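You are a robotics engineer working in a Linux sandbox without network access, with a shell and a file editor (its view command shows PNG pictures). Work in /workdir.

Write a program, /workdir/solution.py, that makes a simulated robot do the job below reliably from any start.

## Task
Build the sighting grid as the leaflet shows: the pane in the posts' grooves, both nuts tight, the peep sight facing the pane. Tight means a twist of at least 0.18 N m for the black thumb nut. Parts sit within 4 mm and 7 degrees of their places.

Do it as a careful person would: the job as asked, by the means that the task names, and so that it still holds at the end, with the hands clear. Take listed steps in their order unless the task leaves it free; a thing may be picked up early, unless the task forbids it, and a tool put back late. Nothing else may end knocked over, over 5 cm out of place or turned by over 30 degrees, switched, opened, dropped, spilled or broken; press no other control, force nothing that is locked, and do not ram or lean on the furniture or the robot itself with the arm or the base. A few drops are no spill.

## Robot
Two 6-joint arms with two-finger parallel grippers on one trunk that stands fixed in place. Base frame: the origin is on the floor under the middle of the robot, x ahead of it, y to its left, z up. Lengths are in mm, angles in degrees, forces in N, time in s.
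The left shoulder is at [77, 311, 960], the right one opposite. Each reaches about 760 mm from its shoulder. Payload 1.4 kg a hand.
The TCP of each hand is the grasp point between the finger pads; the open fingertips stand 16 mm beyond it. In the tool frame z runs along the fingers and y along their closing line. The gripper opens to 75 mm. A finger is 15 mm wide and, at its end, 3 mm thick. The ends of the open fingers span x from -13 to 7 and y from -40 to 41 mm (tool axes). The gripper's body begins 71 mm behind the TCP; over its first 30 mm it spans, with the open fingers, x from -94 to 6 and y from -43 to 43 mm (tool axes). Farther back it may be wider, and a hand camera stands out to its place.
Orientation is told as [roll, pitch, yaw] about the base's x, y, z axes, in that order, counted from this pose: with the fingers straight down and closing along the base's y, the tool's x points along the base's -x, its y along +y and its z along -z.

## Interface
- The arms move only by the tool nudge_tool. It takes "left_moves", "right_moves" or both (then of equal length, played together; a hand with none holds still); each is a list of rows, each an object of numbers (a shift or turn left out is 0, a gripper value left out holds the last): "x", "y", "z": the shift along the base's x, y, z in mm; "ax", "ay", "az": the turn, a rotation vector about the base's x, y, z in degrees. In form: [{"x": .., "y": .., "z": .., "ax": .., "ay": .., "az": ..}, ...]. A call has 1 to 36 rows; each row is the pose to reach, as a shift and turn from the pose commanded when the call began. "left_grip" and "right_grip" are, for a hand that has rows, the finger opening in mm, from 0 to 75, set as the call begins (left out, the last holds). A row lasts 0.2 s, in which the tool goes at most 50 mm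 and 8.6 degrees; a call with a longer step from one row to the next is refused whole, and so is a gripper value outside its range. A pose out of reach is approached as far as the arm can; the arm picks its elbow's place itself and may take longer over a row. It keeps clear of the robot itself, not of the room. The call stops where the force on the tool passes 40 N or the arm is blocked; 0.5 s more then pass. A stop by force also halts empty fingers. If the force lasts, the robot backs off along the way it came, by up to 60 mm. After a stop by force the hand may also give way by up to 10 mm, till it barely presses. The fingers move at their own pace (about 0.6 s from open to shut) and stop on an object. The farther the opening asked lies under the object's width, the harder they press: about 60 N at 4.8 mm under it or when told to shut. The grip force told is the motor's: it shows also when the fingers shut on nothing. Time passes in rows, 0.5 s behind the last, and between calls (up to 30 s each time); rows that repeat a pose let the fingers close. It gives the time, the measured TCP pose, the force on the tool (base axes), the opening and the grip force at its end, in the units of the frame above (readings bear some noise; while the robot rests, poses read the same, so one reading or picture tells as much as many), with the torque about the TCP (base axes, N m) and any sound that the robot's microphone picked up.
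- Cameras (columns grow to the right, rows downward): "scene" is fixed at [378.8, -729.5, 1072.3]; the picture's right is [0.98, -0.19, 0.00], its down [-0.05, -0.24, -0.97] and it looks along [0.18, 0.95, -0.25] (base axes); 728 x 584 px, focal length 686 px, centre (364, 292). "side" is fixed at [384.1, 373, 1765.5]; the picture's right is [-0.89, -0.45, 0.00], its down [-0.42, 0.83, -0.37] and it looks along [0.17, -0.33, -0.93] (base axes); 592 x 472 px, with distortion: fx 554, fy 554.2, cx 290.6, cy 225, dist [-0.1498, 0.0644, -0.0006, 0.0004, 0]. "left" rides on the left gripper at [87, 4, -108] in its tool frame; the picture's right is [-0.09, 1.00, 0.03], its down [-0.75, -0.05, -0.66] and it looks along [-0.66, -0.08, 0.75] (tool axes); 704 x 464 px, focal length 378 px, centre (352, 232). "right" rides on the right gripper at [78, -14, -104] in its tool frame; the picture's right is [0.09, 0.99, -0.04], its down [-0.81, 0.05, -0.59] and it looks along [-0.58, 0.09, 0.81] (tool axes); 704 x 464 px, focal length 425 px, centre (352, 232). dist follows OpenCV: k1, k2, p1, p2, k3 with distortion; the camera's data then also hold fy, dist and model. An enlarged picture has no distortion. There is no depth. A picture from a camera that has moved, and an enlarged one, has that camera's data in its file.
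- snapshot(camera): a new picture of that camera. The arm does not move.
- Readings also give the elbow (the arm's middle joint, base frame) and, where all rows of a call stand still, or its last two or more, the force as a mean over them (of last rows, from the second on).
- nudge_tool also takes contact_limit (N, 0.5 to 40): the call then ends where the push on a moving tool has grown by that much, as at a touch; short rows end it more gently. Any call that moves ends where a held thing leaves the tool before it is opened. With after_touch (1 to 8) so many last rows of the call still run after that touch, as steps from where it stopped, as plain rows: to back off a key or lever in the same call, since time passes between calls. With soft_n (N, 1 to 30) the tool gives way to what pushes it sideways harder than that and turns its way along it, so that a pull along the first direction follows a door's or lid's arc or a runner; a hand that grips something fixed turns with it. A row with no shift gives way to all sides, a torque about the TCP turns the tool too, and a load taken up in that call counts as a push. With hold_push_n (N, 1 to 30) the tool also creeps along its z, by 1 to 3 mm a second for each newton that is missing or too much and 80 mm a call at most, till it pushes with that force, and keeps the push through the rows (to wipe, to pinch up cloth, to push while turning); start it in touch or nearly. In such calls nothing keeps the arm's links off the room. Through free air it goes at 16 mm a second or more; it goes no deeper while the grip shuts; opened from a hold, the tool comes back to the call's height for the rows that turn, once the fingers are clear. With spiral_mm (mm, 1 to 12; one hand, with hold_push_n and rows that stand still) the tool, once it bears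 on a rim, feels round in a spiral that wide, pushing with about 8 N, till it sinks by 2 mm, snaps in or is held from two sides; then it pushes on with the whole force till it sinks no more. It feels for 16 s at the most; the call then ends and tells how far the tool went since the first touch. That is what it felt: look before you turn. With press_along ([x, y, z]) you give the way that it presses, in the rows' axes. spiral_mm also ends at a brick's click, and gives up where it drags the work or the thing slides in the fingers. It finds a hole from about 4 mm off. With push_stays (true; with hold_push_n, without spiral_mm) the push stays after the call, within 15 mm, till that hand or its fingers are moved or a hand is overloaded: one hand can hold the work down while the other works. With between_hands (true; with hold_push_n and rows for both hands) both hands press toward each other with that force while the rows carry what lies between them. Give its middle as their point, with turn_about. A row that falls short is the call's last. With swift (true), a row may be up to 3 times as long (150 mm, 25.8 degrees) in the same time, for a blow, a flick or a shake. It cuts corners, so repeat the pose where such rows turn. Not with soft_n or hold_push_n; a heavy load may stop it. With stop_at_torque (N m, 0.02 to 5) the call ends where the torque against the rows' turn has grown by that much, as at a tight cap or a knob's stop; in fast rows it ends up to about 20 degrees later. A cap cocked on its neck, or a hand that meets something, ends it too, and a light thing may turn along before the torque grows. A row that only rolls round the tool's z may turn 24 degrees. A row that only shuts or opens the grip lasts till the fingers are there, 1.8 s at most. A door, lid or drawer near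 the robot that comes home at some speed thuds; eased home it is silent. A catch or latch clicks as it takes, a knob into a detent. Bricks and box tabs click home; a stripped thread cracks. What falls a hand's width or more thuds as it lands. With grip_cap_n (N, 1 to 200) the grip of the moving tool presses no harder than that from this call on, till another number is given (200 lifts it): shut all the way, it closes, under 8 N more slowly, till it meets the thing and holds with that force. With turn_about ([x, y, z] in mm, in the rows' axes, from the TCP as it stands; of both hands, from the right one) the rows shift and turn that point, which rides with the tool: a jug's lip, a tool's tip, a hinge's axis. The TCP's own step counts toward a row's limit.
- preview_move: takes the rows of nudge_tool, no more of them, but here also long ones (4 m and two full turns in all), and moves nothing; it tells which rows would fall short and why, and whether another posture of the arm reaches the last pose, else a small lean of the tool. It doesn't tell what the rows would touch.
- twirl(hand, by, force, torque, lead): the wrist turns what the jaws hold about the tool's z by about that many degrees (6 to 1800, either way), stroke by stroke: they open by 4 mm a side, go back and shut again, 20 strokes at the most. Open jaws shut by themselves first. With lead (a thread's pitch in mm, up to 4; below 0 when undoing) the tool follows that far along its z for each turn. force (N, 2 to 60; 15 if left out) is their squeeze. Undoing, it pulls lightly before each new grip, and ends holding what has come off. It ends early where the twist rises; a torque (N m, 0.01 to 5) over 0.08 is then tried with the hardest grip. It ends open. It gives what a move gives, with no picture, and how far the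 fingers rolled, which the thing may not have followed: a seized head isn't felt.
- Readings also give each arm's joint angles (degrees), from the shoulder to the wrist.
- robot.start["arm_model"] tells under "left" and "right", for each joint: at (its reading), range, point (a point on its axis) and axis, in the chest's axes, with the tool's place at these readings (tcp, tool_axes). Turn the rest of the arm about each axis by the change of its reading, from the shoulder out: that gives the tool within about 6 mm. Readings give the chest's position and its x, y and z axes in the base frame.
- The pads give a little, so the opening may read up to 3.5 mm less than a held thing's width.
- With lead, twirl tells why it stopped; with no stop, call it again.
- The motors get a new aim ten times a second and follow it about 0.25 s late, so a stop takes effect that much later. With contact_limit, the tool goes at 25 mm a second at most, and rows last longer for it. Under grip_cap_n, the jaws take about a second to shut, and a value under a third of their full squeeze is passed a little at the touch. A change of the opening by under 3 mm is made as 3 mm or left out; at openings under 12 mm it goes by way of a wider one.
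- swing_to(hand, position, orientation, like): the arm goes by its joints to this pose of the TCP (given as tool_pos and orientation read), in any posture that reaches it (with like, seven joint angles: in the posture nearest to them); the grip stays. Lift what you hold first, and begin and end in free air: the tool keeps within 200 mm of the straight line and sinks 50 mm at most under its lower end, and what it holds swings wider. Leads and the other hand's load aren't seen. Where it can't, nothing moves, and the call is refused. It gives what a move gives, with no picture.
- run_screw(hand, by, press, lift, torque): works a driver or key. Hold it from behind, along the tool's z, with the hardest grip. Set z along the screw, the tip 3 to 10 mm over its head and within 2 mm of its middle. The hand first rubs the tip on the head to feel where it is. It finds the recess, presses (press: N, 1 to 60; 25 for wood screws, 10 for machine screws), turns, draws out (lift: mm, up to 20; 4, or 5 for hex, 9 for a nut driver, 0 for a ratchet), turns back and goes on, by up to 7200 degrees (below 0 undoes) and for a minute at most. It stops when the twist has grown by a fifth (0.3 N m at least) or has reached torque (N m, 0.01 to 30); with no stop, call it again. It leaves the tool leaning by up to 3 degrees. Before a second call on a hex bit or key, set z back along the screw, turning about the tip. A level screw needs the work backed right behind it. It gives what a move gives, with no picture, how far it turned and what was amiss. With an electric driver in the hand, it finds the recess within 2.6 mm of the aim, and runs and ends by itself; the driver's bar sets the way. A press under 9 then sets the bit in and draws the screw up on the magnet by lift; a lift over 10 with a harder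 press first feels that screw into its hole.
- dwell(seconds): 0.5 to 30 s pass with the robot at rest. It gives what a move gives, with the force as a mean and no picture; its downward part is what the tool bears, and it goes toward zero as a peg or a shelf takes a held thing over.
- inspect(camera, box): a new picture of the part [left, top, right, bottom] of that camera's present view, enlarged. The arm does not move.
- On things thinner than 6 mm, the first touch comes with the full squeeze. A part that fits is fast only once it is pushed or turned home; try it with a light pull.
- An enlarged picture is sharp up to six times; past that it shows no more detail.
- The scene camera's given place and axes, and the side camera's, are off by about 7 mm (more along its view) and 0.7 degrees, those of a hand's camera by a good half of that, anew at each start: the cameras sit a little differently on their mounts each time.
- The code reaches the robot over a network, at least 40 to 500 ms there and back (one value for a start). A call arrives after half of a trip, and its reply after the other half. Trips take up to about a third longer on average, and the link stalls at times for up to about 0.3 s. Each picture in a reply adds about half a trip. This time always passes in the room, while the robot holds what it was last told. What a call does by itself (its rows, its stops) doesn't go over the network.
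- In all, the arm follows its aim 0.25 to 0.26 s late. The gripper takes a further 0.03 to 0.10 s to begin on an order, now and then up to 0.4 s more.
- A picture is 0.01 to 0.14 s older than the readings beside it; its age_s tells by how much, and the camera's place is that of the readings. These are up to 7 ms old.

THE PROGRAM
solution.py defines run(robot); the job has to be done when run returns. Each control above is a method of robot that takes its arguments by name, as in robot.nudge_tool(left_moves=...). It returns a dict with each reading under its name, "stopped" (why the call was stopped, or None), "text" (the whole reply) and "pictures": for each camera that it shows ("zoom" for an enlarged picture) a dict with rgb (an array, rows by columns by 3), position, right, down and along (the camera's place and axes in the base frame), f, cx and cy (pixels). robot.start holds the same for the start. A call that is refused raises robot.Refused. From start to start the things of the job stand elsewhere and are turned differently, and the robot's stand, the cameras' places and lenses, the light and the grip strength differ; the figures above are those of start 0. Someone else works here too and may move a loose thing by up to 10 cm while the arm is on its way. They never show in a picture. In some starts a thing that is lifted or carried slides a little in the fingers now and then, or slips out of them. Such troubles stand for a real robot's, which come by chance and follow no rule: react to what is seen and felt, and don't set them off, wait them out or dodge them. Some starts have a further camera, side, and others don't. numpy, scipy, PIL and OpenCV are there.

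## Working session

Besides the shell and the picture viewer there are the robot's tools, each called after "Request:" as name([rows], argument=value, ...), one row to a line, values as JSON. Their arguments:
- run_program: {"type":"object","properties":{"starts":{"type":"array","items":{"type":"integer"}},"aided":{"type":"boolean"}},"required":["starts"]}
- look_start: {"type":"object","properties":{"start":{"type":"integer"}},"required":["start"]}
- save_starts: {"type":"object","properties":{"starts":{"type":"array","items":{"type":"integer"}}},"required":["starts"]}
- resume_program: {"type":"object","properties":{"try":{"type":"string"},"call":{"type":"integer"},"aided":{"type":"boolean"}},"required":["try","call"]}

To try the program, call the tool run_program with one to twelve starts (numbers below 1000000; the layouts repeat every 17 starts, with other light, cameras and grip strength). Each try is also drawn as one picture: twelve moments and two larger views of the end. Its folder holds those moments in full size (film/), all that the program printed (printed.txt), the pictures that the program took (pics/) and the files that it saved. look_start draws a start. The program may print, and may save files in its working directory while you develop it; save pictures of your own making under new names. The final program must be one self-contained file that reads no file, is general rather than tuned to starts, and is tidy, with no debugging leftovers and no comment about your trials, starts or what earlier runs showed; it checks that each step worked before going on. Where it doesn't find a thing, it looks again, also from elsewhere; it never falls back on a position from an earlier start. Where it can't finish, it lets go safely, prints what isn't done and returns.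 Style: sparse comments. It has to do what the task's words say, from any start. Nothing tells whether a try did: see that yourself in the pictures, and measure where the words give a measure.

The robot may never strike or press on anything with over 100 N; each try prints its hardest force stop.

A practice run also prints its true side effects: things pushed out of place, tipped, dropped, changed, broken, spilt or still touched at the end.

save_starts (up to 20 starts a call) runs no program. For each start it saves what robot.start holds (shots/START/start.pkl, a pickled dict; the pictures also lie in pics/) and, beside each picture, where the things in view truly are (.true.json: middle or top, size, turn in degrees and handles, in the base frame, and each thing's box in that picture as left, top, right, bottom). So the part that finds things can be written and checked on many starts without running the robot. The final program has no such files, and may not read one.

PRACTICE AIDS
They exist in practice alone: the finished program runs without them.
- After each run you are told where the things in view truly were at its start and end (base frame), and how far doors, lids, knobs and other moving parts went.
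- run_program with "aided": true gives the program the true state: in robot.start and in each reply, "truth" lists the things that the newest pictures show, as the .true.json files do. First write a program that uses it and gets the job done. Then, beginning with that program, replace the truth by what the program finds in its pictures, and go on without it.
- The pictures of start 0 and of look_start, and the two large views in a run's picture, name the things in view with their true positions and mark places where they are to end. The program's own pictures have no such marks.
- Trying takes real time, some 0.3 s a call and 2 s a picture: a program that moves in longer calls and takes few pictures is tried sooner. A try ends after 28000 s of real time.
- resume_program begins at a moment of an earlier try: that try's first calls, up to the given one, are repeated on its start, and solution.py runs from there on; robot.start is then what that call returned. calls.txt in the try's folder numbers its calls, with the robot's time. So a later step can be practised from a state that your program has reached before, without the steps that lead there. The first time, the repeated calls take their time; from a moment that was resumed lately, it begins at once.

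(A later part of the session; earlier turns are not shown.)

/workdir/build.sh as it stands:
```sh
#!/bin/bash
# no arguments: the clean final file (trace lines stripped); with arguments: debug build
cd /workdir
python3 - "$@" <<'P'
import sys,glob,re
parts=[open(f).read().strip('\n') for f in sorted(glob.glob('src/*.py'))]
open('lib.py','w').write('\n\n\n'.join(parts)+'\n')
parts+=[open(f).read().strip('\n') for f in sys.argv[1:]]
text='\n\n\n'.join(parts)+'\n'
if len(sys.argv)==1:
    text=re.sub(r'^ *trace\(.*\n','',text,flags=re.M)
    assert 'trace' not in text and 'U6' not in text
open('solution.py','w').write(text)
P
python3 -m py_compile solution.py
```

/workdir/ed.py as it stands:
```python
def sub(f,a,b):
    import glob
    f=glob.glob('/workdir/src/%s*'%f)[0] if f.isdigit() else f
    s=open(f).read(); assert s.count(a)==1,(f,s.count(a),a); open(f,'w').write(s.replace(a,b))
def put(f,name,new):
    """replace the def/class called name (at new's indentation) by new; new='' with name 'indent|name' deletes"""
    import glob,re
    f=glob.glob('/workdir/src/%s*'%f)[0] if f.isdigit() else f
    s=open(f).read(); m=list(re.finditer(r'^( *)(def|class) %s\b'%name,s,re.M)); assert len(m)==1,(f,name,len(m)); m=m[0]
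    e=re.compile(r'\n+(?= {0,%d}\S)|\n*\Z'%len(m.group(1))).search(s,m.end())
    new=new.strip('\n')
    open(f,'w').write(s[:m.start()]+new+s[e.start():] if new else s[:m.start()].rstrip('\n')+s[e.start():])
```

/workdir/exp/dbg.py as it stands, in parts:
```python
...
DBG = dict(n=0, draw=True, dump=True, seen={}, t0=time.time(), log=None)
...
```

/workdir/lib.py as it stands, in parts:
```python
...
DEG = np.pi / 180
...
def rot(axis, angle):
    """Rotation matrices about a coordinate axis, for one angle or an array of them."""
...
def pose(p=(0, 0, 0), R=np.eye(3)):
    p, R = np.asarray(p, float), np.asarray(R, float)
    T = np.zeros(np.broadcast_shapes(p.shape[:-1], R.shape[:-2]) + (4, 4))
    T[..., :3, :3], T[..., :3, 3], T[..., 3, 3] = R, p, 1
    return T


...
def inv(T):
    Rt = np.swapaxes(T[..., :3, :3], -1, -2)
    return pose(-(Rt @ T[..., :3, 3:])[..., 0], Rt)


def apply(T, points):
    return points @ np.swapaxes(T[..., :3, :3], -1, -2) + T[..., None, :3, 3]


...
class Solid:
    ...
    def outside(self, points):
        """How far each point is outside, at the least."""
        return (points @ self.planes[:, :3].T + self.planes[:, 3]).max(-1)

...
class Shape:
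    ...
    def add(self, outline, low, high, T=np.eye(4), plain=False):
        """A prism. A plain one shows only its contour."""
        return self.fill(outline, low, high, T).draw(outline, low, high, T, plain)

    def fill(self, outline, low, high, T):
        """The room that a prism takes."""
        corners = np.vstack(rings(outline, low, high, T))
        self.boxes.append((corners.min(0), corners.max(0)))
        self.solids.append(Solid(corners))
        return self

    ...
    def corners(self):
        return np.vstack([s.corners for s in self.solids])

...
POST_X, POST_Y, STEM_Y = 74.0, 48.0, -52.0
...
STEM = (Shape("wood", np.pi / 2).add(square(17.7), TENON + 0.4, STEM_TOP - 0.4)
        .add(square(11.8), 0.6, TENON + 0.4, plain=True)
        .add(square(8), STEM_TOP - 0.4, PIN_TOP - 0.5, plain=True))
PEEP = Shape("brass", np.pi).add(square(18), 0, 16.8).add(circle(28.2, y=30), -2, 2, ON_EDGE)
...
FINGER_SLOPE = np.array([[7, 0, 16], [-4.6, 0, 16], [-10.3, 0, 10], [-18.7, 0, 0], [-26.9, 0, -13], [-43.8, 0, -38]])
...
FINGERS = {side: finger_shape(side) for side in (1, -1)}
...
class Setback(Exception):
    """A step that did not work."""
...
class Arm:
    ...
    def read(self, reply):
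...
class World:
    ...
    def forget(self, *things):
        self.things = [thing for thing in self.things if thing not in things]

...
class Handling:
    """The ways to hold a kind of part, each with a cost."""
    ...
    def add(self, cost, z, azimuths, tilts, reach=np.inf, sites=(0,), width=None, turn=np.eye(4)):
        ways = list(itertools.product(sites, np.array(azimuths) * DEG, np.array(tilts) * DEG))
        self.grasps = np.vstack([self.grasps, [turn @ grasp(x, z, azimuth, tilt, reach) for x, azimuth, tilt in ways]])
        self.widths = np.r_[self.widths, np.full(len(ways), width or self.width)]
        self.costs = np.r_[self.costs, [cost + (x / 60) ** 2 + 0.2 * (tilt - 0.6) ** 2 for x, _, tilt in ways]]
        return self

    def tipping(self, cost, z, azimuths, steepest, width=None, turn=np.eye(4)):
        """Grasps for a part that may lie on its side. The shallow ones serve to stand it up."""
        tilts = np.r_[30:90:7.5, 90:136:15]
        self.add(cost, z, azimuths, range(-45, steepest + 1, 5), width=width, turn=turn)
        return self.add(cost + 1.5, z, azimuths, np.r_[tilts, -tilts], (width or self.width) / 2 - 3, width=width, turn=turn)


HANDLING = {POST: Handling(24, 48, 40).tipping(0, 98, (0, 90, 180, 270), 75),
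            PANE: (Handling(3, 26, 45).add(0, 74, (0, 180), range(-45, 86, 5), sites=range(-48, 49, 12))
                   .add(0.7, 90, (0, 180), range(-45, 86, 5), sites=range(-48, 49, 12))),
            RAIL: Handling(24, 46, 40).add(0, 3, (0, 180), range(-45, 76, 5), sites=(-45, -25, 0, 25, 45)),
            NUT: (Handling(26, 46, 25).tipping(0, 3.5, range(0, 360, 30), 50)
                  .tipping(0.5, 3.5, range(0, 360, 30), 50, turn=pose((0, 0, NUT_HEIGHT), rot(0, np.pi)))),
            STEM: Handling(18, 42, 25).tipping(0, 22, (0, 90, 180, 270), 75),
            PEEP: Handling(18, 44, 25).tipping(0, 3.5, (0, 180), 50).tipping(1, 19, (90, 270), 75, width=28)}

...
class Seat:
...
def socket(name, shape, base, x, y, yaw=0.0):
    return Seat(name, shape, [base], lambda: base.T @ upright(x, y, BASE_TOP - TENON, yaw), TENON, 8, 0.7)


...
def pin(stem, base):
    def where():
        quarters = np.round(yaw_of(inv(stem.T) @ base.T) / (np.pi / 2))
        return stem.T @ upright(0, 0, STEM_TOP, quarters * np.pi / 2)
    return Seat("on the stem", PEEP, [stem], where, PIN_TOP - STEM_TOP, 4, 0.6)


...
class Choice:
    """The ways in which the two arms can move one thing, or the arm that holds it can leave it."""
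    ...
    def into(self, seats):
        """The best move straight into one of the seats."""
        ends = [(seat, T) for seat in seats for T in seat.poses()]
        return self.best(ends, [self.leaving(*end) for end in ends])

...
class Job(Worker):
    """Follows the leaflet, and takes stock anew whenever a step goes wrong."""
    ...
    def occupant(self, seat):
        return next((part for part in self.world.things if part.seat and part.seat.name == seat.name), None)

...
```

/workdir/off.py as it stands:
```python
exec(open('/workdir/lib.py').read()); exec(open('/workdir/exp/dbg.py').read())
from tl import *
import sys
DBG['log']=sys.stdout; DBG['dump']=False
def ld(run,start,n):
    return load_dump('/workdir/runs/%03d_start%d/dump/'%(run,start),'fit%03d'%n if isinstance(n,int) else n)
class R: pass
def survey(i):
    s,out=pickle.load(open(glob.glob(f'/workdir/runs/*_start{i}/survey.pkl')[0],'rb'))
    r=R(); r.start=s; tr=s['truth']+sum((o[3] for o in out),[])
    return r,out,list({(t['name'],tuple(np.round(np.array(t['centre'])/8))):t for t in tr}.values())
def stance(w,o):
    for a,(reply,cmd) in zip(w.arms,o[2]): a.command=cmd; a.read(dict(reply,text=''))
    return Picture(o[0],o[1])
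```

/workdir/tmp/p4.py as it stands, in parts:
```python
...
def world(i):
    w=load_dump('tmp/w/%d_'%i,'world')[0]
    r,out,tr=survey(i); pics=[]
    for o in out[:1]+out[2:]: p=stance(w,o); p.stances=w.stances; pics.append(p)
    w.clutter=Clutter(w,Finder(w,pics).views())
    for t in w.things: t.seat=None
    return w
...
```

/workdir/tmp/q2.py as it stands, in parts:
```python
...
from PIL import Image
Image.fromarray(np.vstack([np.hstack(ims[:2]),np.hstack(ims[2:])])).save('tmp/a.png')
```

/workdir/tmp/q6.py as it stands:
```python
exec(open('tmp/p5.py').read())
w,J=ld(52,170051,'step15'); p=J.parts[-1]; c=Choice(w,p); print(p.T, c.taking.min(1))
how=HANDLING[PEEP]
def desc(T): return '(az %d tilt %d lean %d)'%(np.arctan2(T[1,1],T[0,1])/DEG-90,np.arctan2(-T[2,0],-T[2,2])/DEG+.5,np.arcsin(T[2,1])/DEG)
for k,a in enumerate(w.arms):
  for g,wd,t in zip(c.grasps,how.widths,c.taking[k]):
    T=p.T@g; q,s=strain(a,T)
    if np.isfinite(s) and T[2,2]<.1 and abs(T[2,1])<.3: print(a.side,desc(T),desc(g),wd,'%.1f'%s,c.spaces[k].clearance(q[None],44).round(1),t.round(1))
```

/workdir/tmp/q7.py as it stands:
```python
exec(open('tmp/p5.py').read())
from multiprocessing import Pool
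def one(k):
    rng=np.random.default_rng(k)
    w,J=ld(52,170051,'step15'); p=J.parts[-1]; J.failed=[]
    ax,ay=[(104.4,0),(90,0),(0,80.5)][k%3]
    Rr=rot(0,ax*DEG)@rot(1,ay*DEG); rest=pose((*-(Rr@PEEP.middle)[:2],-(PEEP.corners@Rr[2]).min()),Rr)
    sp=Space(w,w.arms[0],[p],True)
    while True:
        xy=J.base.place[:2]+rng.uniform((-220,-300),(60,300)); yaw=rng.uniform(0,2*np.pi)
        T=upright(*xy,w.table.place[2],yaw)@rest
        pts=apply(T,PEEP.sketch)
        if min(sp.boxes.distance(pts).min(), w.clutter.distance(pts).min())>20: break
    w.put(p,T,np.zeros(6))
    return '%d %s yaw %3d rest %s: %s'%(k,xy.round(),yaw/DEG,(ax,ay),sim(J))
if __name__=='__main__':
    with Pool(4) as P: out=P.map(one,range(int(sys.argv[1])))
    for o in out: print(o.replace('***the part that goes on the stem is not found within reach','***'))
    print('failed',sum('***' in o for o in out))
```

```bash
cd /workdir && python3 - <<'E'
from ed import *
sub('70','''            PEEP: Handling(18, 44, 25).tipping(0, 3.5, (0, 180), 50).tipping(1, 19, (90, 270), 75, width=28)}''',
'''            PEEP: Handling(18, 44, 25).tipping(0, 3.5, (0, 180), 50).add(1, 19, (90, 270), range(-45, 76, 5), width=28)}
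for side in (1, -1):
    # A peep sight that lies flat is taken by its block, clear of the disc's rim.
    HANDLING[PEEP].add(1.5, 3.5, (90, 270), np.r_[0:76:7.5], turn=pose((0, 9 * side, 5), rot(0, side * np.pi / 2)))''')
E
./build.sh exp/dbg.py && cat > tmp/q8.py <<'E'
exec(open('tmp/p5.py').read())
how=HANDLING[PEEP]
# distance between shut pads and the disc's rim that stands out beyond the block
a=np.linspace(0,2*np.pi,200); rim=np.array([(14.1*np.cos(t),y,30+14.1*np.sin(t)) for t in a for y in (-2,2) if abs(14.1*np.cos(t))>9])
import matplotlib; matplotlib.use('Agg'); import matplotlib.pyplot as plt
fig,ax=plt.subplots(2,11,figsize=(22,5)); ax=ax.ravel()
for k,g in enumerate(how.grasps[-44:-22]):
    loc=apply(inv(g),rim); loc=loc[loc[:,1]>0]-(0,9,0)
    d=FINGERS[1].solids[0].outside(loc).min()
    o=apply(g,np.vstack([[[7,0,-38]],FINGER_SLOPE])); ax[k].fill(o[:,2],-o[:,1],alpha=.4); ax[k].plot([0,16.8,16.8,0,0],[-9,-9,9,9,-9],'k'); ax[k].plot([19,41,41,19,19],[-2,-2,2,2,-2],'r'); ax[k].set_aspect(1); ax[k].set_xlim(-25,50); ax[k].set_ylim(-12,50); ax[k].set_title('%.1f'%d)
plt.tight_layout(); plt.savefig('tmp/a.png',dpi=70)
E
python3 tmp/q8.py; time OMP_NUM_THREADS=1 python3 tmp/q7.py 36
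```

```text
0 [265. 210.] yaw 328 rest (104.4, 0): ***
1 [404. 292.] yaw  51 rest (90, 0): peep 4.3l65L
2 [333. -99.] yaw 293 rest (0, 80.5): peep 1.1r45
3 [ 284. -136.] yaw 288 rest (104.4, 0): ***
4 [283.  86.] yaw 135 rest (90, 0): peep 2.1l55
5 [486. 207.] yaw 185 rest (0, 80.5): peep> 5.9l-29 peep 1.0l30
6 [365. 314.] yaw 227 rest (104.4, 0): ***
7 [435. 260.] yaw 279 rest (90, 0): ***
8 [352. 314.] yaw 114 rest (0, 80.5): peep 1.0l45
9 [501. 273.] yaw   9 rest (104.4, 0): ***
10 [302.  29.] yaw  48 rest (90, 0): peep 4.1r60L
11 [296.  21.] yaw 216 rest (0, 80.5): peep 3.0l68
12 [330. 290.] yaw  68 rest (104.4, 0): ***
13 [502. 235.] yaw 291 rest (90, 0): ***
14 [420. 170.] yaw  22 rest (0, 80.5): peep 3.0l60
15 [454. 211.] yaw 123 rest (104.4, 0): ***
16 [358.  95.] yaw   7 rest (90, 0): peep 4.3l60L
17 [ 497. -182.] yaw 200 rest (0, 80.5): peep> 6.0r-29 peep 1.1r35
18 [372. 152.] yaw 101 rest (104.4, 0): ***
19 [378. 277.] yaw  98 rest (90, 0): peep 4.4l65L
20 [339.  -2.] yaw  43 rest (0, 80.5): peep 3.4l68
21 [285. 100.] yaw 353 rest (104.4, 0): ***
22 [ 363. -159.] yaw  31 rest (90, 0): peep 4.2r65L
23 [292. 114.] yaw 307 rest (0, 80.5): peep 1.3r50
24 [353. -35.] yaw 206 rest (104.4, 0): ***
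25 [ 305. -278.] yaw  77 rest (90, 0): peep 2.2r60
26 [ 398. -138.] yaw  24 rest (0, 80.5): peep> 5.8r2 peep 1.1r45
27 [351. 280.] yaw 284 rest (104.4, 0): ***
28 [499. 253.] yaw 275 rest (90, 0): ***
29 [274.  26.] yaw 186 rest (0, 80.5): peep> 6.3l-1 peep 1.1l45
30 [326. -21.] yaw  33 rest (104.4, 0): ***
31 [ 513. -238.] yaw 242 rest (90, 0): ***
32 [305.  65.] yaw 135 rest (0, 80.5): peep 1.6r50
33 [331.  75.] yaw 129 rest (104.4, 0): ***
34 [261. 245.] yaw  87 rest (90, 0): peep 2.1l55
35 [355.  -3.] yaw 336 rest (0, 80.5): peep 3.7l68
failed 16Traceback (most recent call last):
  File "/workdir/tmp/q8.py", line 5, in <module>
    import matplotlib; matplotlib.use('Agg'); import matplotlib.pyplot as plt
    ^^^^^^^^^^^^^^^^^
ModuleNotFoundError: No module named 'matplotlib'

real	2m17.075s
user	4m18.854s
sys	0m0.394s
```

View /workdir/tmp/a.png

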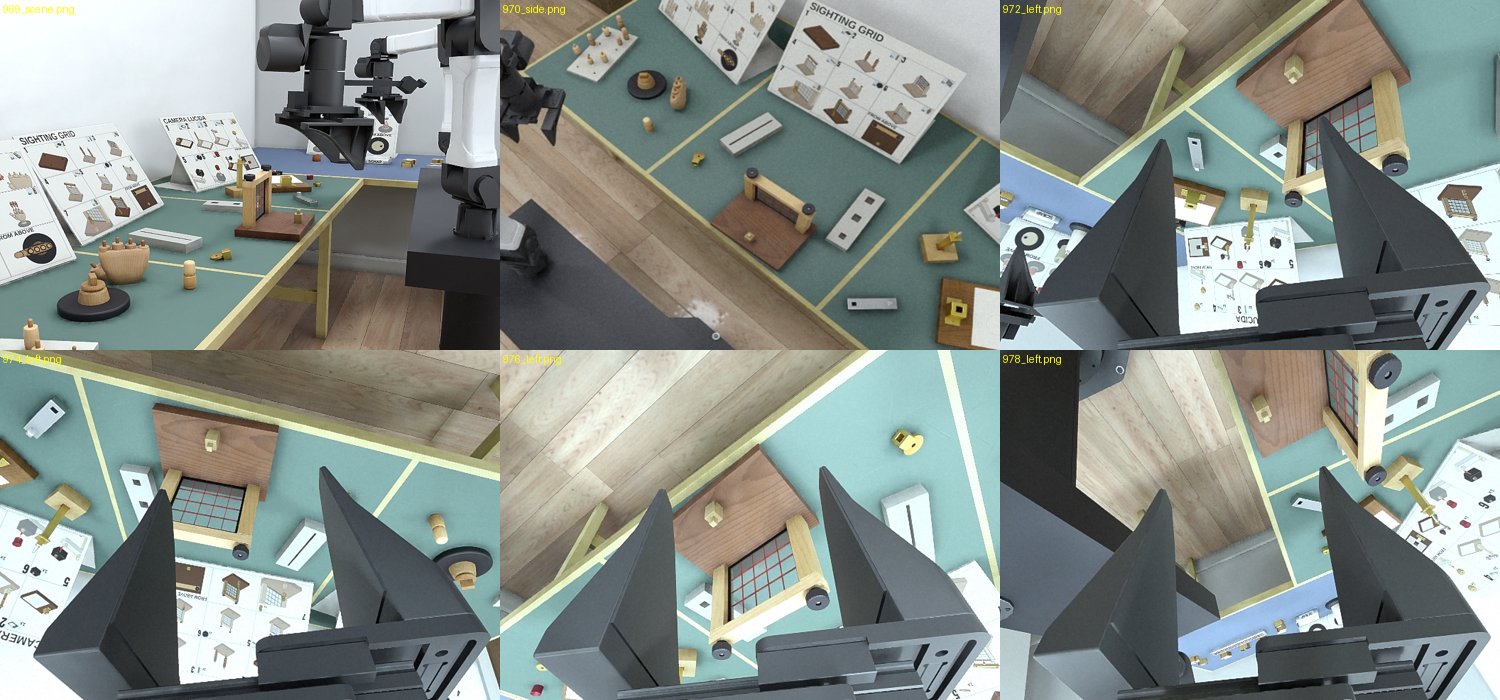

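```bash
cd /workdir && cat ed.py && grep -n "lies flat" -A2 src/70_plan.py lib.py solution.py; grep -n "def load_dump" -B22 -A14 exp/dbg.py
```

```text
def sub(f,a,b):
    import glob
    f=glob.glob('/workdir/src/%s*'%f)[0] if f.isdigit() else f
    s=open(f).read(); assert s.count(a)==1,(f,s.count(a),a); open(f,'w').write(s.replace(a,b))
def put(f,name,new):
    """replace the def/class called name (at new's indentation) by new; new='' with name 'indent|name' deletes"""
    import glob,re
    f=glob.glob('/workdir/src/%s*'%f)[0] if f.isdigit() else f
    s=open(f).read(); m=list(re.finditer(r'^( *)(def|class) %s\b'%name,s,re.M)); assert len(m)==1,(f,name,len(m)); m=m[0]
    e=re.compile(r'\n+(?= {0,%d}\S)|\n*\Z'%len(m.group(1))).search(s,m.end())
    new=new.strip('\n')
    open(f,'w').write(s[:m.start()]+new+s[e.start():] if new else s[:m.start()].rstrip('\n')+s[e.start():])
src/70_plan.py:128:    # A peep sight that lies flat is taken by its block, clear of the disc's rim.
src/70_plan.py-129-    HANDLING[PEEP].add(1.5, 3.5, (90, 270), np.r_[0:76:7.5], turn=pose((0, 9 * side, 5), rot(0, side * np.pi / 2)))
src/70_plan.py-130-
--
lib.py:1520:    # A peep sight that lies flat is taken by its block, clear of the disc's rim.
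lib.py-1521-    HANDLING[PEEP].add(1.5, 3.5, (90, 270), np.r_[0:76:7.5], turn=pose((0, 9 * side, 5), rot(0, side * np.pi / 2)))
lib.py-1522-
--
solution.py:1520:    # A peep sight that lies flat is taken by its block, clear of the disc's rim.
solution.py-1521-    HANDLING[PEEP].add(1.5, 3.5, (90, 270), np.r_[0:76:7.5], turn=pose((0, 9 * side, 5), rot(0, side * np.pi / 2)))
solution.py-1522-
13-        if o is DBG.get('robot') and o is not None: return 'None'
14-        if isinstance(o, Clutter):
15-            if not hasattr(o, 'saved') or not os.path.exists(DBG['dir']+o.saved):
16-                o.saved = 'c%04d' % DBG['n']; pickle.dump(o.__dict__, open(DBG['dir']+o.saved, 'wb'))
17-            return 'load_clutter(where+"%s")' % o.saved
18-        if isinstance(o, Picture):
19-            if not hasattr(o, 'saved'):
20-                DBG['p'] = DBG.get('p', 0)+1; o.saved = 'p%04d' % DBG['p']
21-                pickle.dump({k: v for k, v in o.__dict__.items() if k in ('camera', 'f', 'centre', 'rgb', 'bend', 'size', 'told', 'stances')}, open(DBG['dir']+o.saved, 'wb'))
22-            return 'load_picture(where+"%s")' % o.saved
23-    def reducer_override(self, o):
24-        if isinstance(o, types.FunctionType) and '<locals>' in o.__qualname__:
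25-            return Closure, (o.__qualname__.split('.<')[0], dict(zip(o.__code__.co_freevars, (c.cell_contents for c in o.__closure__))))
26-        return NotImplemented
27-class Closure:
28-    def __new__(cls, outer, cells):
29-        code = [c for c in eval(outer).__code__.co_consts if isinstance(c, types.CodeType)][0]
30-        return types.FunctionType(code, globals(), None, None, tuple(types.CellType(cells.get(k)) for k in code.co_freevars))
31-def load_clutter(f):
32-    p = Clutter.__new__(Clutter); p.__dict__.update(pickle.load(open(f, 'rb'))); return p
33-def load_picture(f):
34-    p = Picture.__new__(Picture); p.__dict__.update(pickle.load(open(f, 'rb'))); return p
35:def load_dump(where, name):
36-    class L(pickle.Unpickler):
37-        def persistent_load(self, k): return eval(k, globals(), dict(where=where))
38-    out = L(open(where+name, 'rb')).load()
39-    for a, b in itertools.permutations(out[0].arms): a.other = b
40-    return out
41-def dump(name, w, *rest):
42-    if w.robot is None: return
43-    import os
44-    DBG['robot'] = w.robot; DBG['dir'] = 'dump/'; os.makedirs('dump', exist_ok=True)
45-    with open('dump/'+name, 'wb') as f: Dump(f).dump((w, *rest))
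46-def _evidence(self, width, f=Outline.evidence):
47-    DBG['seen'][id(self)] = self; return f(self, width)
48-def _fit(world, pictures, *things, f=World.fit, **k):
49-    DBG['n'] += 1; DBG['seen'] = {}; T0 = things[0].T if things else None
```

```bash
cd /workdir && python3 tmp/q6.py; cat src/50_arm.py | sed -n 1,110p
```

```text
[[ -0.44   0.22   0.87 507.87]
 [  0.9    0.11   0.43 269.66]
 [ -0.     0.97  -0.25 750.46]
 [  0.     0.     0.     1.  ]] [1.68  inf]
left (az 26 tilt -6 lean 0) (az -90 tilt 98 lean 0) 18.0 2.6 [7.] 4.1
left (az 26 tilt 1 lean 0) (az -90 tilt 105 lean 0) 18.0 0.6 [8.] 1.9
left (az 26 tilt 8 lean 0) (az -90 tilt 113 lean 0) 18.0 0.4 [7.8] 1.8
left (az 26 tilt 16 lean 0) (az -90 tilt 120 lean 0) 18.0 0.2 [7.6] 1.7
left (az 26 tilt 23 lean 0) (az -90 tilt 128 lean 0) 18.0 0.2 [7.4] 1.7
left (az 26 tilt 31 lean 0) (az -90 tilt 135 lean 0) 18.0 0.2 [7.1] 1.7
left (az 26 tilt 38 lean 0) (az -90 tilt 143 lean 0) 18.0 0.1 [6.7] 1.7
left (az 26 tilt 46 lean 0) (az -90 tilt 150 lean 0) 18.0 0.1 [6.4] 1.7
left (az 26 tilt 53 lean 0) (az -90 tilt 158 lean 0) 18.0 0.1 [2.2] 2.1
left (az 26 tilt 61 lean 0) (az -90 tilt 165 lean 0) 18.0 0.2 [-17.2] inf
class Setback(Exception):
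    """A step that did not work."""


class Stopped(Setback):
    """A move that the robot ended early."""


def balls(a, b, count, radius):
    return np.c_[np.linspace(a, b, count), np.full(count, radius)]


class Arm:
    """Moves one soft arm along paths of true joint angles, against the friction of its joints."""

    STIFFNESS = np.array([80.0, 80.0, 80.0, 10.0, 10.0, 10.0])
    PULSE_GAIN = np.array([1.1, 1.2, 0.9, 0.6, 0.7, 0.75])
    PRELOAD = np.array([0.36, 0, 0, 0, 0, 0]) * DEG
    SUBSETS = np.array(list(itertools.product((0.0, 1.0), repeat=6))[1:])
    LINKS = {1: balls((0, 0, 0), (0, 0, 264), 7, 52),
             2: balls((-25, 0, 40), (0, 0, 252), 7, 52),
             3: np.vstack([balls((-30, 0, 15), (-68, 0, 74), 3, 44), [0, 0, 74, 40]])}

    def __init__(self, robot, side, belief):
        self.robot, self.side = robot, side
        self.chain = Chain(robot.start, side)
        self.joints = Joints(belief, self.chain)
        self.tool = Thing("palm", PALM, self.joints, deviation=spread(1.5, 0.5))
        told = self.told_pose(robot.start)
        self.view = Picture(side, robot.start["pictures"][side])
        self.camera = Frame(belief, self.tool, inv(told) @ self.view.told, spread((2.3, 2.3, 4.8), 0.27))
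        self.fingers = {s: Thing("finger", shape, self.tool) for s, shape in FINGERS.items()}
        self.command = self.told_angles(robot.start)
        self.bias, self.drag = np.zeros(6), np.zeros(6)
        self.other, self.load, self.lost, self.grip, self.adrift = None, None, False, 75.0, False
        self.read(robot.start)

    def told_pose(self, reply):
        turn = Rotation.from_euler("xyz", reply[self.side + "_orientation"], degrees=True)
        return pose(reply[self.side + "_tool_pos"], turn.as_matrix() @ FINGERS_DOWN)

    def told_angles(self, reply):
        return self.chain.inverse(self.told_pose(reply))[0]

    def read(self, reply):
        q = self.chain.from_readings(reply[self.side + "_joint angles"])
        noise = spread(0.105, 0.058)
        J = self.chain.jacobian(q) / noise[:, None]
        error = step_between(self.chain.forward(q), self.told_pose(reply)) / noise
        q = q + np.linalg.solve(J.T @ J + np.eye(6) / noise[3] ** 2, J.T @ error)
        self.reply = reply
        self.stance = q, self.joints.causes(q, self.command - q), reply[self.side + "_opening"]

    @property
    def stance(self):
        return self.joints.read, self.joints.present, self.opening

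    @stance.setter
    def stance(self, stance):
        self.joints.read, self.joints.present, self.opening = stance
        for side, finger in self.fingers.items():
            finger.local = pose((0, side * self.opening / 2, 0))

    @property
    def q(self):
        return self.joints.q

    @property
    def T(self):
        return self.tool.T

    def forward(self, q):
        return self.joints.mount @ self.chain.forward(q) @ self.tool.local

    def inverse(self, T):
        return self.chain.inverse(inv(self.joints.mount) @ T @ inv(self.tool.local))

    def hand(self, opening):
        """Balls (x, y, z, radius) that fill the hand, in the tool's frame."""
        camera, half = self.camera.local[:3, 3], opening / 2
        finger = np.vstack([balls((5.5, 1.5, 14.5), (-3.5, 1.5, 14.5), 3, 1.5),
                            balls((5, 2.3, 8), (4.5, 3, -8), 4, 2.3),
                            balls((-8, 2, 9), (-42, 2, -38), 8, 2.0),
                            balls((1, 6, -20), (0, 17, -50), 4, 6.0),
                            balls((-50, 7, -50), (-88, 7, -60), 4, 7.0)]) + [0, half, 0, 0]
        width = max(28, half + 12)
        return np.vstack([finger, finger * [1, -1, 1, 1],
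                          *(balls((x, -width, -75), (x, width, -75), 5, 19) for x in (-84, -57, -30, -4)),
                          balls((-44, 0, -100), (-44, 0, -170), 4, 35), [-82, 0, -102, 20],
                          balls((0, 0, -125), camera - (10, 0, 15), 6, 9), np.r_[camera - (-3, 0, 4), 17]])

    def body(self, q, opening):
        """Centres and radii of the balls of the links and then of the hand."""
        F = self.joints.mount @ self.chain.frames(q)
        parts = [(F[..., link, :, :], b) for link, b in self.LINKS.items()]
        parts.append((F[..., 6, :, :] @ self.tool.local, self.hand(opening)))
        return np.concatenate([apply(T, b[:, :3]) for T, b in parts], -2), np.concatenate([b[:, 3] for _, b in parts])

    def rows_needed(self, path, mm, degrees):
        F = self.chain.forward(path)
        turn = norm(log_rot(F[1:, :3, :3] @ np.swapaxes(F[:-1, :3, :3], 1, 2)))
        return np.maximum.reduce([norm(np.diff(F[:, :3, 3], axis=0)) / mm, turn / (degrees * DEG),
                                  np.abs(np.diff(path, axis=0)).max(1) / (1.5 * degrees * DEG)])

    def play(self, commands, **options):
        """Sends commands for the motors, one to a row."""
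        path = np.clip(np.vstack([self.command, commands]), self.chain.low + DEG, self.chain.high - DEG)
        path[0] = self.command
        counts = np.maximum(np.ceil(self.rows_needed(path, 47, 24 if "swift" in options else 8.4)), 1).astype(int)
        path = np.vstack([np.linspace(a, b, n + 1)[1:] for a, b, n in zip(path, path[1:], counts)])
```

```bash
cd /workdir && python3 - <<'E'
from ed import *
put('70','tipping','''
    def tipping(self, cost, z, azimuths, steepest, reach, **how):
        """Grasps for a part that may lie on its side. The shallow ones serve to stand it up."""
        tilts = np.r_[30:90:7.5, 90:136:15]
        self.add(cost, z, azimuths, range(-45, steepest + 1, 5), **how)
        return self.add(cost + 1.5, z, azimuths, np.r_[tilts, -tilts], reach, **how)
''')
sub('70','tipping(0, 98, (0, 90, 180, 270), 75)','tipping(0, 98, (0, 90, 180, 270), 75, 9)')
sub('70','tipping(0, 3.5, range(0, 360, 30), 50)','tipping(0, 3.5, range(0, 360, 30), 50, 10)')
sub('70','tipping(0.5, 3.5, range(0, 360, 30), 50, turn','tipping(0.5, 3.5, range(0, 360, 30), 50, 10, turn')
sub('70','tipping(0, 22, (0, 90, 180, 270), 75)','tipping(0, 22, (0, 90, 180, 270), 75, 6)')
sub('70','tipping(0, 3.5, (0, 180), 50).add(1, 19, (90, 270), range(-45, 76, 5), width=28)','tipping(0, 3.5, (0, 180), 50, 6).tipping(1, 19, (90, 270), 75, 4.5, width=28)')
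sub('70','np.r_[0:76:7.5], turn','range(0, 61, 15), turn')
E
./build.sh exp/dbg.py;  time OMP_NUM_THREADS=1 python3 tmp/q7.py 36
```

```text
0 [265. 210.] yaw 328 rest (104.4, 0): peep> 7.8l8 peep 3.4l60
1 [404. 292.] yaw  51 rest (90, 0): peep 3.5l68
2 [333. -99.] yaw 293 rest (0, 80.5): peep 1.1r45
3 [ 284. -136.] yaw 288 rest (104.4, 0): peep> 8.1l8 peep 3.4l60
4 [283.  86.] yaw 135 rest (90, 0): peep 2.1l55
5 [486. 207.] yaw 185 rest (0, 80.5): peep> 5.9l-29 peep 1.0l30
6 [365. 314.] yaw 227 rest (104.4, 0): peep 4.2l68
7 [435. 260.] yaw 279 rest (90, 0): peep> 6.8l-37 peep 1.0l35
8 [352. 314.] yaw 114 rest (0, 80.5): peep 1.0l45
9 [501. 273.] yaw   9 rest (104.4, 0): peep> 7.9l8 peep 3.4l60
10 [302.  29.] yaw  48 rest (90, 0): peep 3.3r68
11 [296.  21.] yaw 216 rest (0, 80.5): peep 3.0l68
12 [330. 290.] yaw  68 rest (104.4, 0): peep 4.0l75
13 [502. 235.] yaw 291 rest (90, 0): peep> 6.9l-37 peep 1.0l35
14 [420. 170.] yaw  22 rest (0, 80.5): peep 3.0l60
15 [454. 211.] yaw 123 rest (104.4, 0): peep> 7.9l8 peep 3.4l60
16 [358.  95.] yaw   7 rest (90, 0): peep 3.5l68
17 [ 497. -182.] yaw 200 rest (0, 80.5): peep> 6.0r-29 peep 1.1r35
18 [372. 152.] yaw 101 rest (104.4, 0): peep 6.1l75L
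19 [378. 277.] yaw  98 rest (90, 0): peep 3.4l68
20 [339.  -2.] yaw  43 rest (0, 80.5): peep 3.4l68
21 [285. 100.] yaw 353 rest (104.4, 0): peep 3.8l68
22 [ 363. -159.] yaw  31 rest (90, 0): peep 3.3r68
23 [292. 114.] yaw 307 rest (0, 80.5): peep 1.3r50
24 [353. -35.] yaw 206 rest (104.4, 0): peep 3.9r68
25 [ 305. -278.] yaw  77 rest (90, 0): peep 2.2r60
26 [ 398. -138.] yaw  24 rest (0, 80.5): peep> 5.8r2 peep 1.1r45
27 [351. 280.] yaw 284 rest (104.4, 0): peep> 8.0l37 peep 3.4l60
28 [499. 253.] yaw 275 rest (90, 0): peep> 6.8l-37 peep 1.0l35
29 [274.  26.] yaw 186 rest (0, 80.5): peep> 6.3l-1 peep 1.1l45
30 [326. -21.] yaw  33 rest (104.4, 0): peep 4.2r75
31 [ 513. -238.] yaw 242 rest (90, 0): peep> 7.0r-44 peep 1.0r40
32 [305.  65.] yaw 135 rest (0, 80.5): peep 1.6r50
33 [331.  75.] yaw 129 rest (104.4, 0): peep 5.9l75L
34 [261. 245.] yaw  87 rest (90, 0): peep 2.1l55
35 [355.  -3.] yaw 336 rest (0, 80.5): peep 3.7l68
failed 0
real	0m37.448s
user	1m8.112s
sys	0m0.303s
```

```bash
cd /workdir && ls exp; cat exp/inj.py; echo ------; cat exp/prep.py; echo -----; sed -n 46,200p exp/dbg.py; cat t.sh
```

```text
dbg.py
dims.py
drift.py
e10.py
e11.py
e12.py
e13.py
e14.py
e15.py
e16.py
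e17.py
e18.py
e19.py
e2.py
e3.py
e4.py
e5.py
e6.py
e7.py
e8.py
e9.py
inj.py
prep.py
raw.py
START = int(os.getcwd().split('start')[-1]) if 'start' in os.getcwd() else -1
NOSIDE = {21, 23, 27, 31, 33}
DROPS = {22: [('post', 'lift'), ('nut', 'lift'), ('peep sight', 'lift')], 24: [('stem', 'lift'), ('rail', 'lift'), ('pane', 'lift')],
         26: [('nut', 'way'), ('stem', 'way'), ('peep sight', 'way')]}
_run = run
def run(robot):
    if START in NOSIDE: robot.start['pictures'].pop('side', None)
    _run(robot)
def _slip(arm, stage):
    todo = DROPS.get(START, [])
    if arm.load and (arm.load.name, stage) in todo:
        todo.remove((arm.load.name, stage)); trace('INJECT', arm.load.name, stage); print('inject', arm.load.name, stage)
        arm.jaws(arm.opening+9); arm.jaws(0, HANDLING[arm.load.shape].force)
def _pictures_of(job, arm, point, width, f=Worker.pictures_of):
    _slip(arm, 'lift'); return f(job, arm, point, width)
def _insert(job, arm, seat, f=Worker.insert):
    if (arm.load.name, 'way') in DROPS.get(START, []):
        arm.slide(shifted(arm.T, np.array([-12, 22, 5]))); _slip(arm, 'way')
    _slip(arm, 'hover'); return f(job, arm, seat)
Worker.pictures_of, Worker.insert = _pictures_of, _insert
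------

def run(robot):
    job = Job(robot)
    def stop(seat): raise KeyError
    job.move_toward = stop
    global dump
    dump = lambda *a: None
    try: job.build()
    except KeyError: pass
    print([(t.name, t.middle.round(), int(tilt_of(t.T)/DEG)) for t in job.world.things if t.shape is NUT], sum(job.tows.values()))
-----
def _evidence(self, width, f=Outline.evidence):
    DBG['seen'][id(self)] = self; return f(self, width)
def _fit(world, pictures, *things, f=World.fit, **k):
    DBG['n'] += 1; DBG['seen'] = {}; T0 = things[0].T if things else None
    if DBG['dump']: dump('fit%03d' % DBG['n'], world, pictures, things)
    r = f(world, pictures, *things, **k); outlines = list(DBG['seen'].values())
    if not things: return r
    if len(things) > 3: trace('  fit', DBG['n'], 'all', pictures[0].camera, ' '.join('%s %.2f' % (o.thing.name[-4:], o.quality) for o in outlines))
    else: trace('  fit', DBG['n'], things[0].name[-5:], ' '.join('%s:%d/%.2f' % (o.picture.camera[:2], len(o), o.quality) for o in outlines), (step_between(T0, things[0].T)/U6).round(1))
    for o in outlines if DBG['draw'] else ():
        p = o.picture
        if not hasattr(p, 'drawn'): p.drawn = p.rgb[..., ::-1].copy(); p.file = 'fit%03d_%s_%d.jpg' % (DBG['n'], p.camera, pictures.index(p))
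        for u, v in o.pixels: cv2.circle(p.drawn, (int(u*16), int(v*16)), 12, (255, 0, 255), -1, 16, 4)
        if world.robot: cv2.imwrite(p.file, p.drawn)
    return r
def _glide(a, path, speed=28., *r, f=Arm.glide, **k):
    q0 = a.q; f(a, path, speed, *r, **k)
    with open('glides.pkl', 'ab') as h: pickle.dump((a.side, q0, np.array(path), a.q, speed, a.drag.copy(), a.joints.weight(a.q)), h)
def _read(a, r, f=Arm.read):
    x = [l for l in r.get('text', '').split('\n') if l and not l.startswith(('left_', 'right_', 'chest', 'clock', 'right joints', 'left joints'))]
    if x and r is not getattr(a, 'reply', r): trace('TEXT', x)
    f(a, r)
Outline.evidence, World.fit, Arm.glide, Arm.read = _evidence, _fit, _glide, _read
KIND={'grid frame base':BASE,'grooved post':POST,'grid pane':PANE,'top rail':RAIL,'sight stem':STEM,'peep sight':PEEP,'black thumb nut':NUT,'post holder':HOLDER,'pane holder':STAND}
def truth_check(world):
    tr = DBG.get('truth'); B = [t for t in world.things if t.shape is BASE]
    if not tr or not B: return ''
    x = [x for x in tr if KIND.get(x['name']) is BASE][-1]; M = upright(*x['centre'], x['yaw']*DEG)@inv(upright(*B[0].middle, yaw_of(B[0].T)))
    return 'base %d/%d ' % (norm(B[0].middle-x['centre']), yaw_of(M)/DEG)+' '.join('%.0f' % min([norm(at(M, t.middle)-x['centre']) for x in tr if KIND.get(x['name']) is t.shape]+[999]) for t in world.things)
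def _snapshot(world, camera):
    r = world.robot.snapshot(camera=camera)
    for x in r.get('truth', ()):
        tr = DBG.setdefault('truth', [])
        if x['name'] in KIND and not any(y['name'] == x['name'] and norm(np.subtract(x['centre'], y['centre'])) < 1.5 for y in tr):
            tr.append(x); print(DBG['n'], r['clock'] if 'clock' in r else '', x['name'], x['centre'], x['yaw'], x['tilt'], file=open('truth.txt', 'a'))
    return Picture(camera, r['pictures'][camera], world.stances)
World.snapshot = _snapshot
def _advance(job, seat, f=Job.advance):
    DBG['step'] = DBG.get('step', 0)+1; trace('STEP', DBG['step'], 'clock', max(a.reply['clock'] for a in job.world.arms)); dump('step%d' % DBG['step'], job.world, job); return f(job, seat)
def _free(job, f=Job.withdraw):
    DBG['free'] = DBG.get('free', 0)+1; trace('FREE', DBG['free'], 'clock', max(a.reply['clock'] for a in job.world.arms)); dump('free%d' % DBG['free'], job.world, job); return f(job)
Job.advance, Job.withdraw = _advance, _free
def resumed(robot, where, name):
    w, job = load_dump(where+'dump/', name); w.robot = robot
    for a in w.arms: a.robot = robot
    return job
Job.PATIENCE = 7
def _report(job, f=Job.report): return f(job)+' rss %d' % (__import__('resource').getrusage(0).ru_maxrss/1024)
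Job.report = _report
#!/bin/bash
# t.sh run start [from-pattern [to-pattern [grep]]]
cat /workdir/runs/0$1_start$2/trace.txt | awk -v a="${3:-.}" -v b="${4:-NEVER}" '$0~a{f=1} f{print} f&&$0~b{exit}' | sed 's/^ *[0-9]* //; s/  */ /g; s/\[ /[/g; s/ \]/]/g; s/-0\. /0 /g; s/\. / /g' | grep -E -- "${5:-.}" | cut -c1-150
```

```bash
cd /workdir && cat > exp/lie.py <<'E'
def _seats(job):
    foot = socket("in the base", STEM, job.base, 0, STEM_Y)
    yield foot
    yield pin(job.occupant(foot), job.base)
def _toward(job, seat, f=Job.move_toward):
    n = DBG.get('laid', 0)
    if seat.shape is PEEP and n < 2:
        DBG['laid'] = n+1
        c = Choice(job.world, job.parts[-1])
        R = rot(0, 102*DEG); rest = pose((*-(R@PEEP.middle)[:2], -(PEEP.corners@R[2]).min()), R)
        spots = c.spots([(rest, 2*np.pi)], ahead=(335, 450))
        for i in np.random.default_rng(int(os.getcwd().split('start')[-1])).permutation(len(spots)):
            if n and abs(spots[i].where()[0, 2]) > .4: continue
            m = c.into([spots[i]])
            if m and m.cost < 6: print('forced lay', n, round(m.cost, 1), m.width); return m
    if seat.shape is PEEP and n == 2:
        DBG['laid'] = 3
        if int(os.getcwd().split('start')[-1]) % 2: job.world.forget(job.parts[-1]); raise Setback('forced')
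    return f(job, seat)
Job.seats, Job.move_toward, Job.prepare, Job.PATIENCE = _seats, _toward, lambda job: False, 10
E
./build.sh exp/dbg.py exp/lie.py
```

```text
(no output)
```

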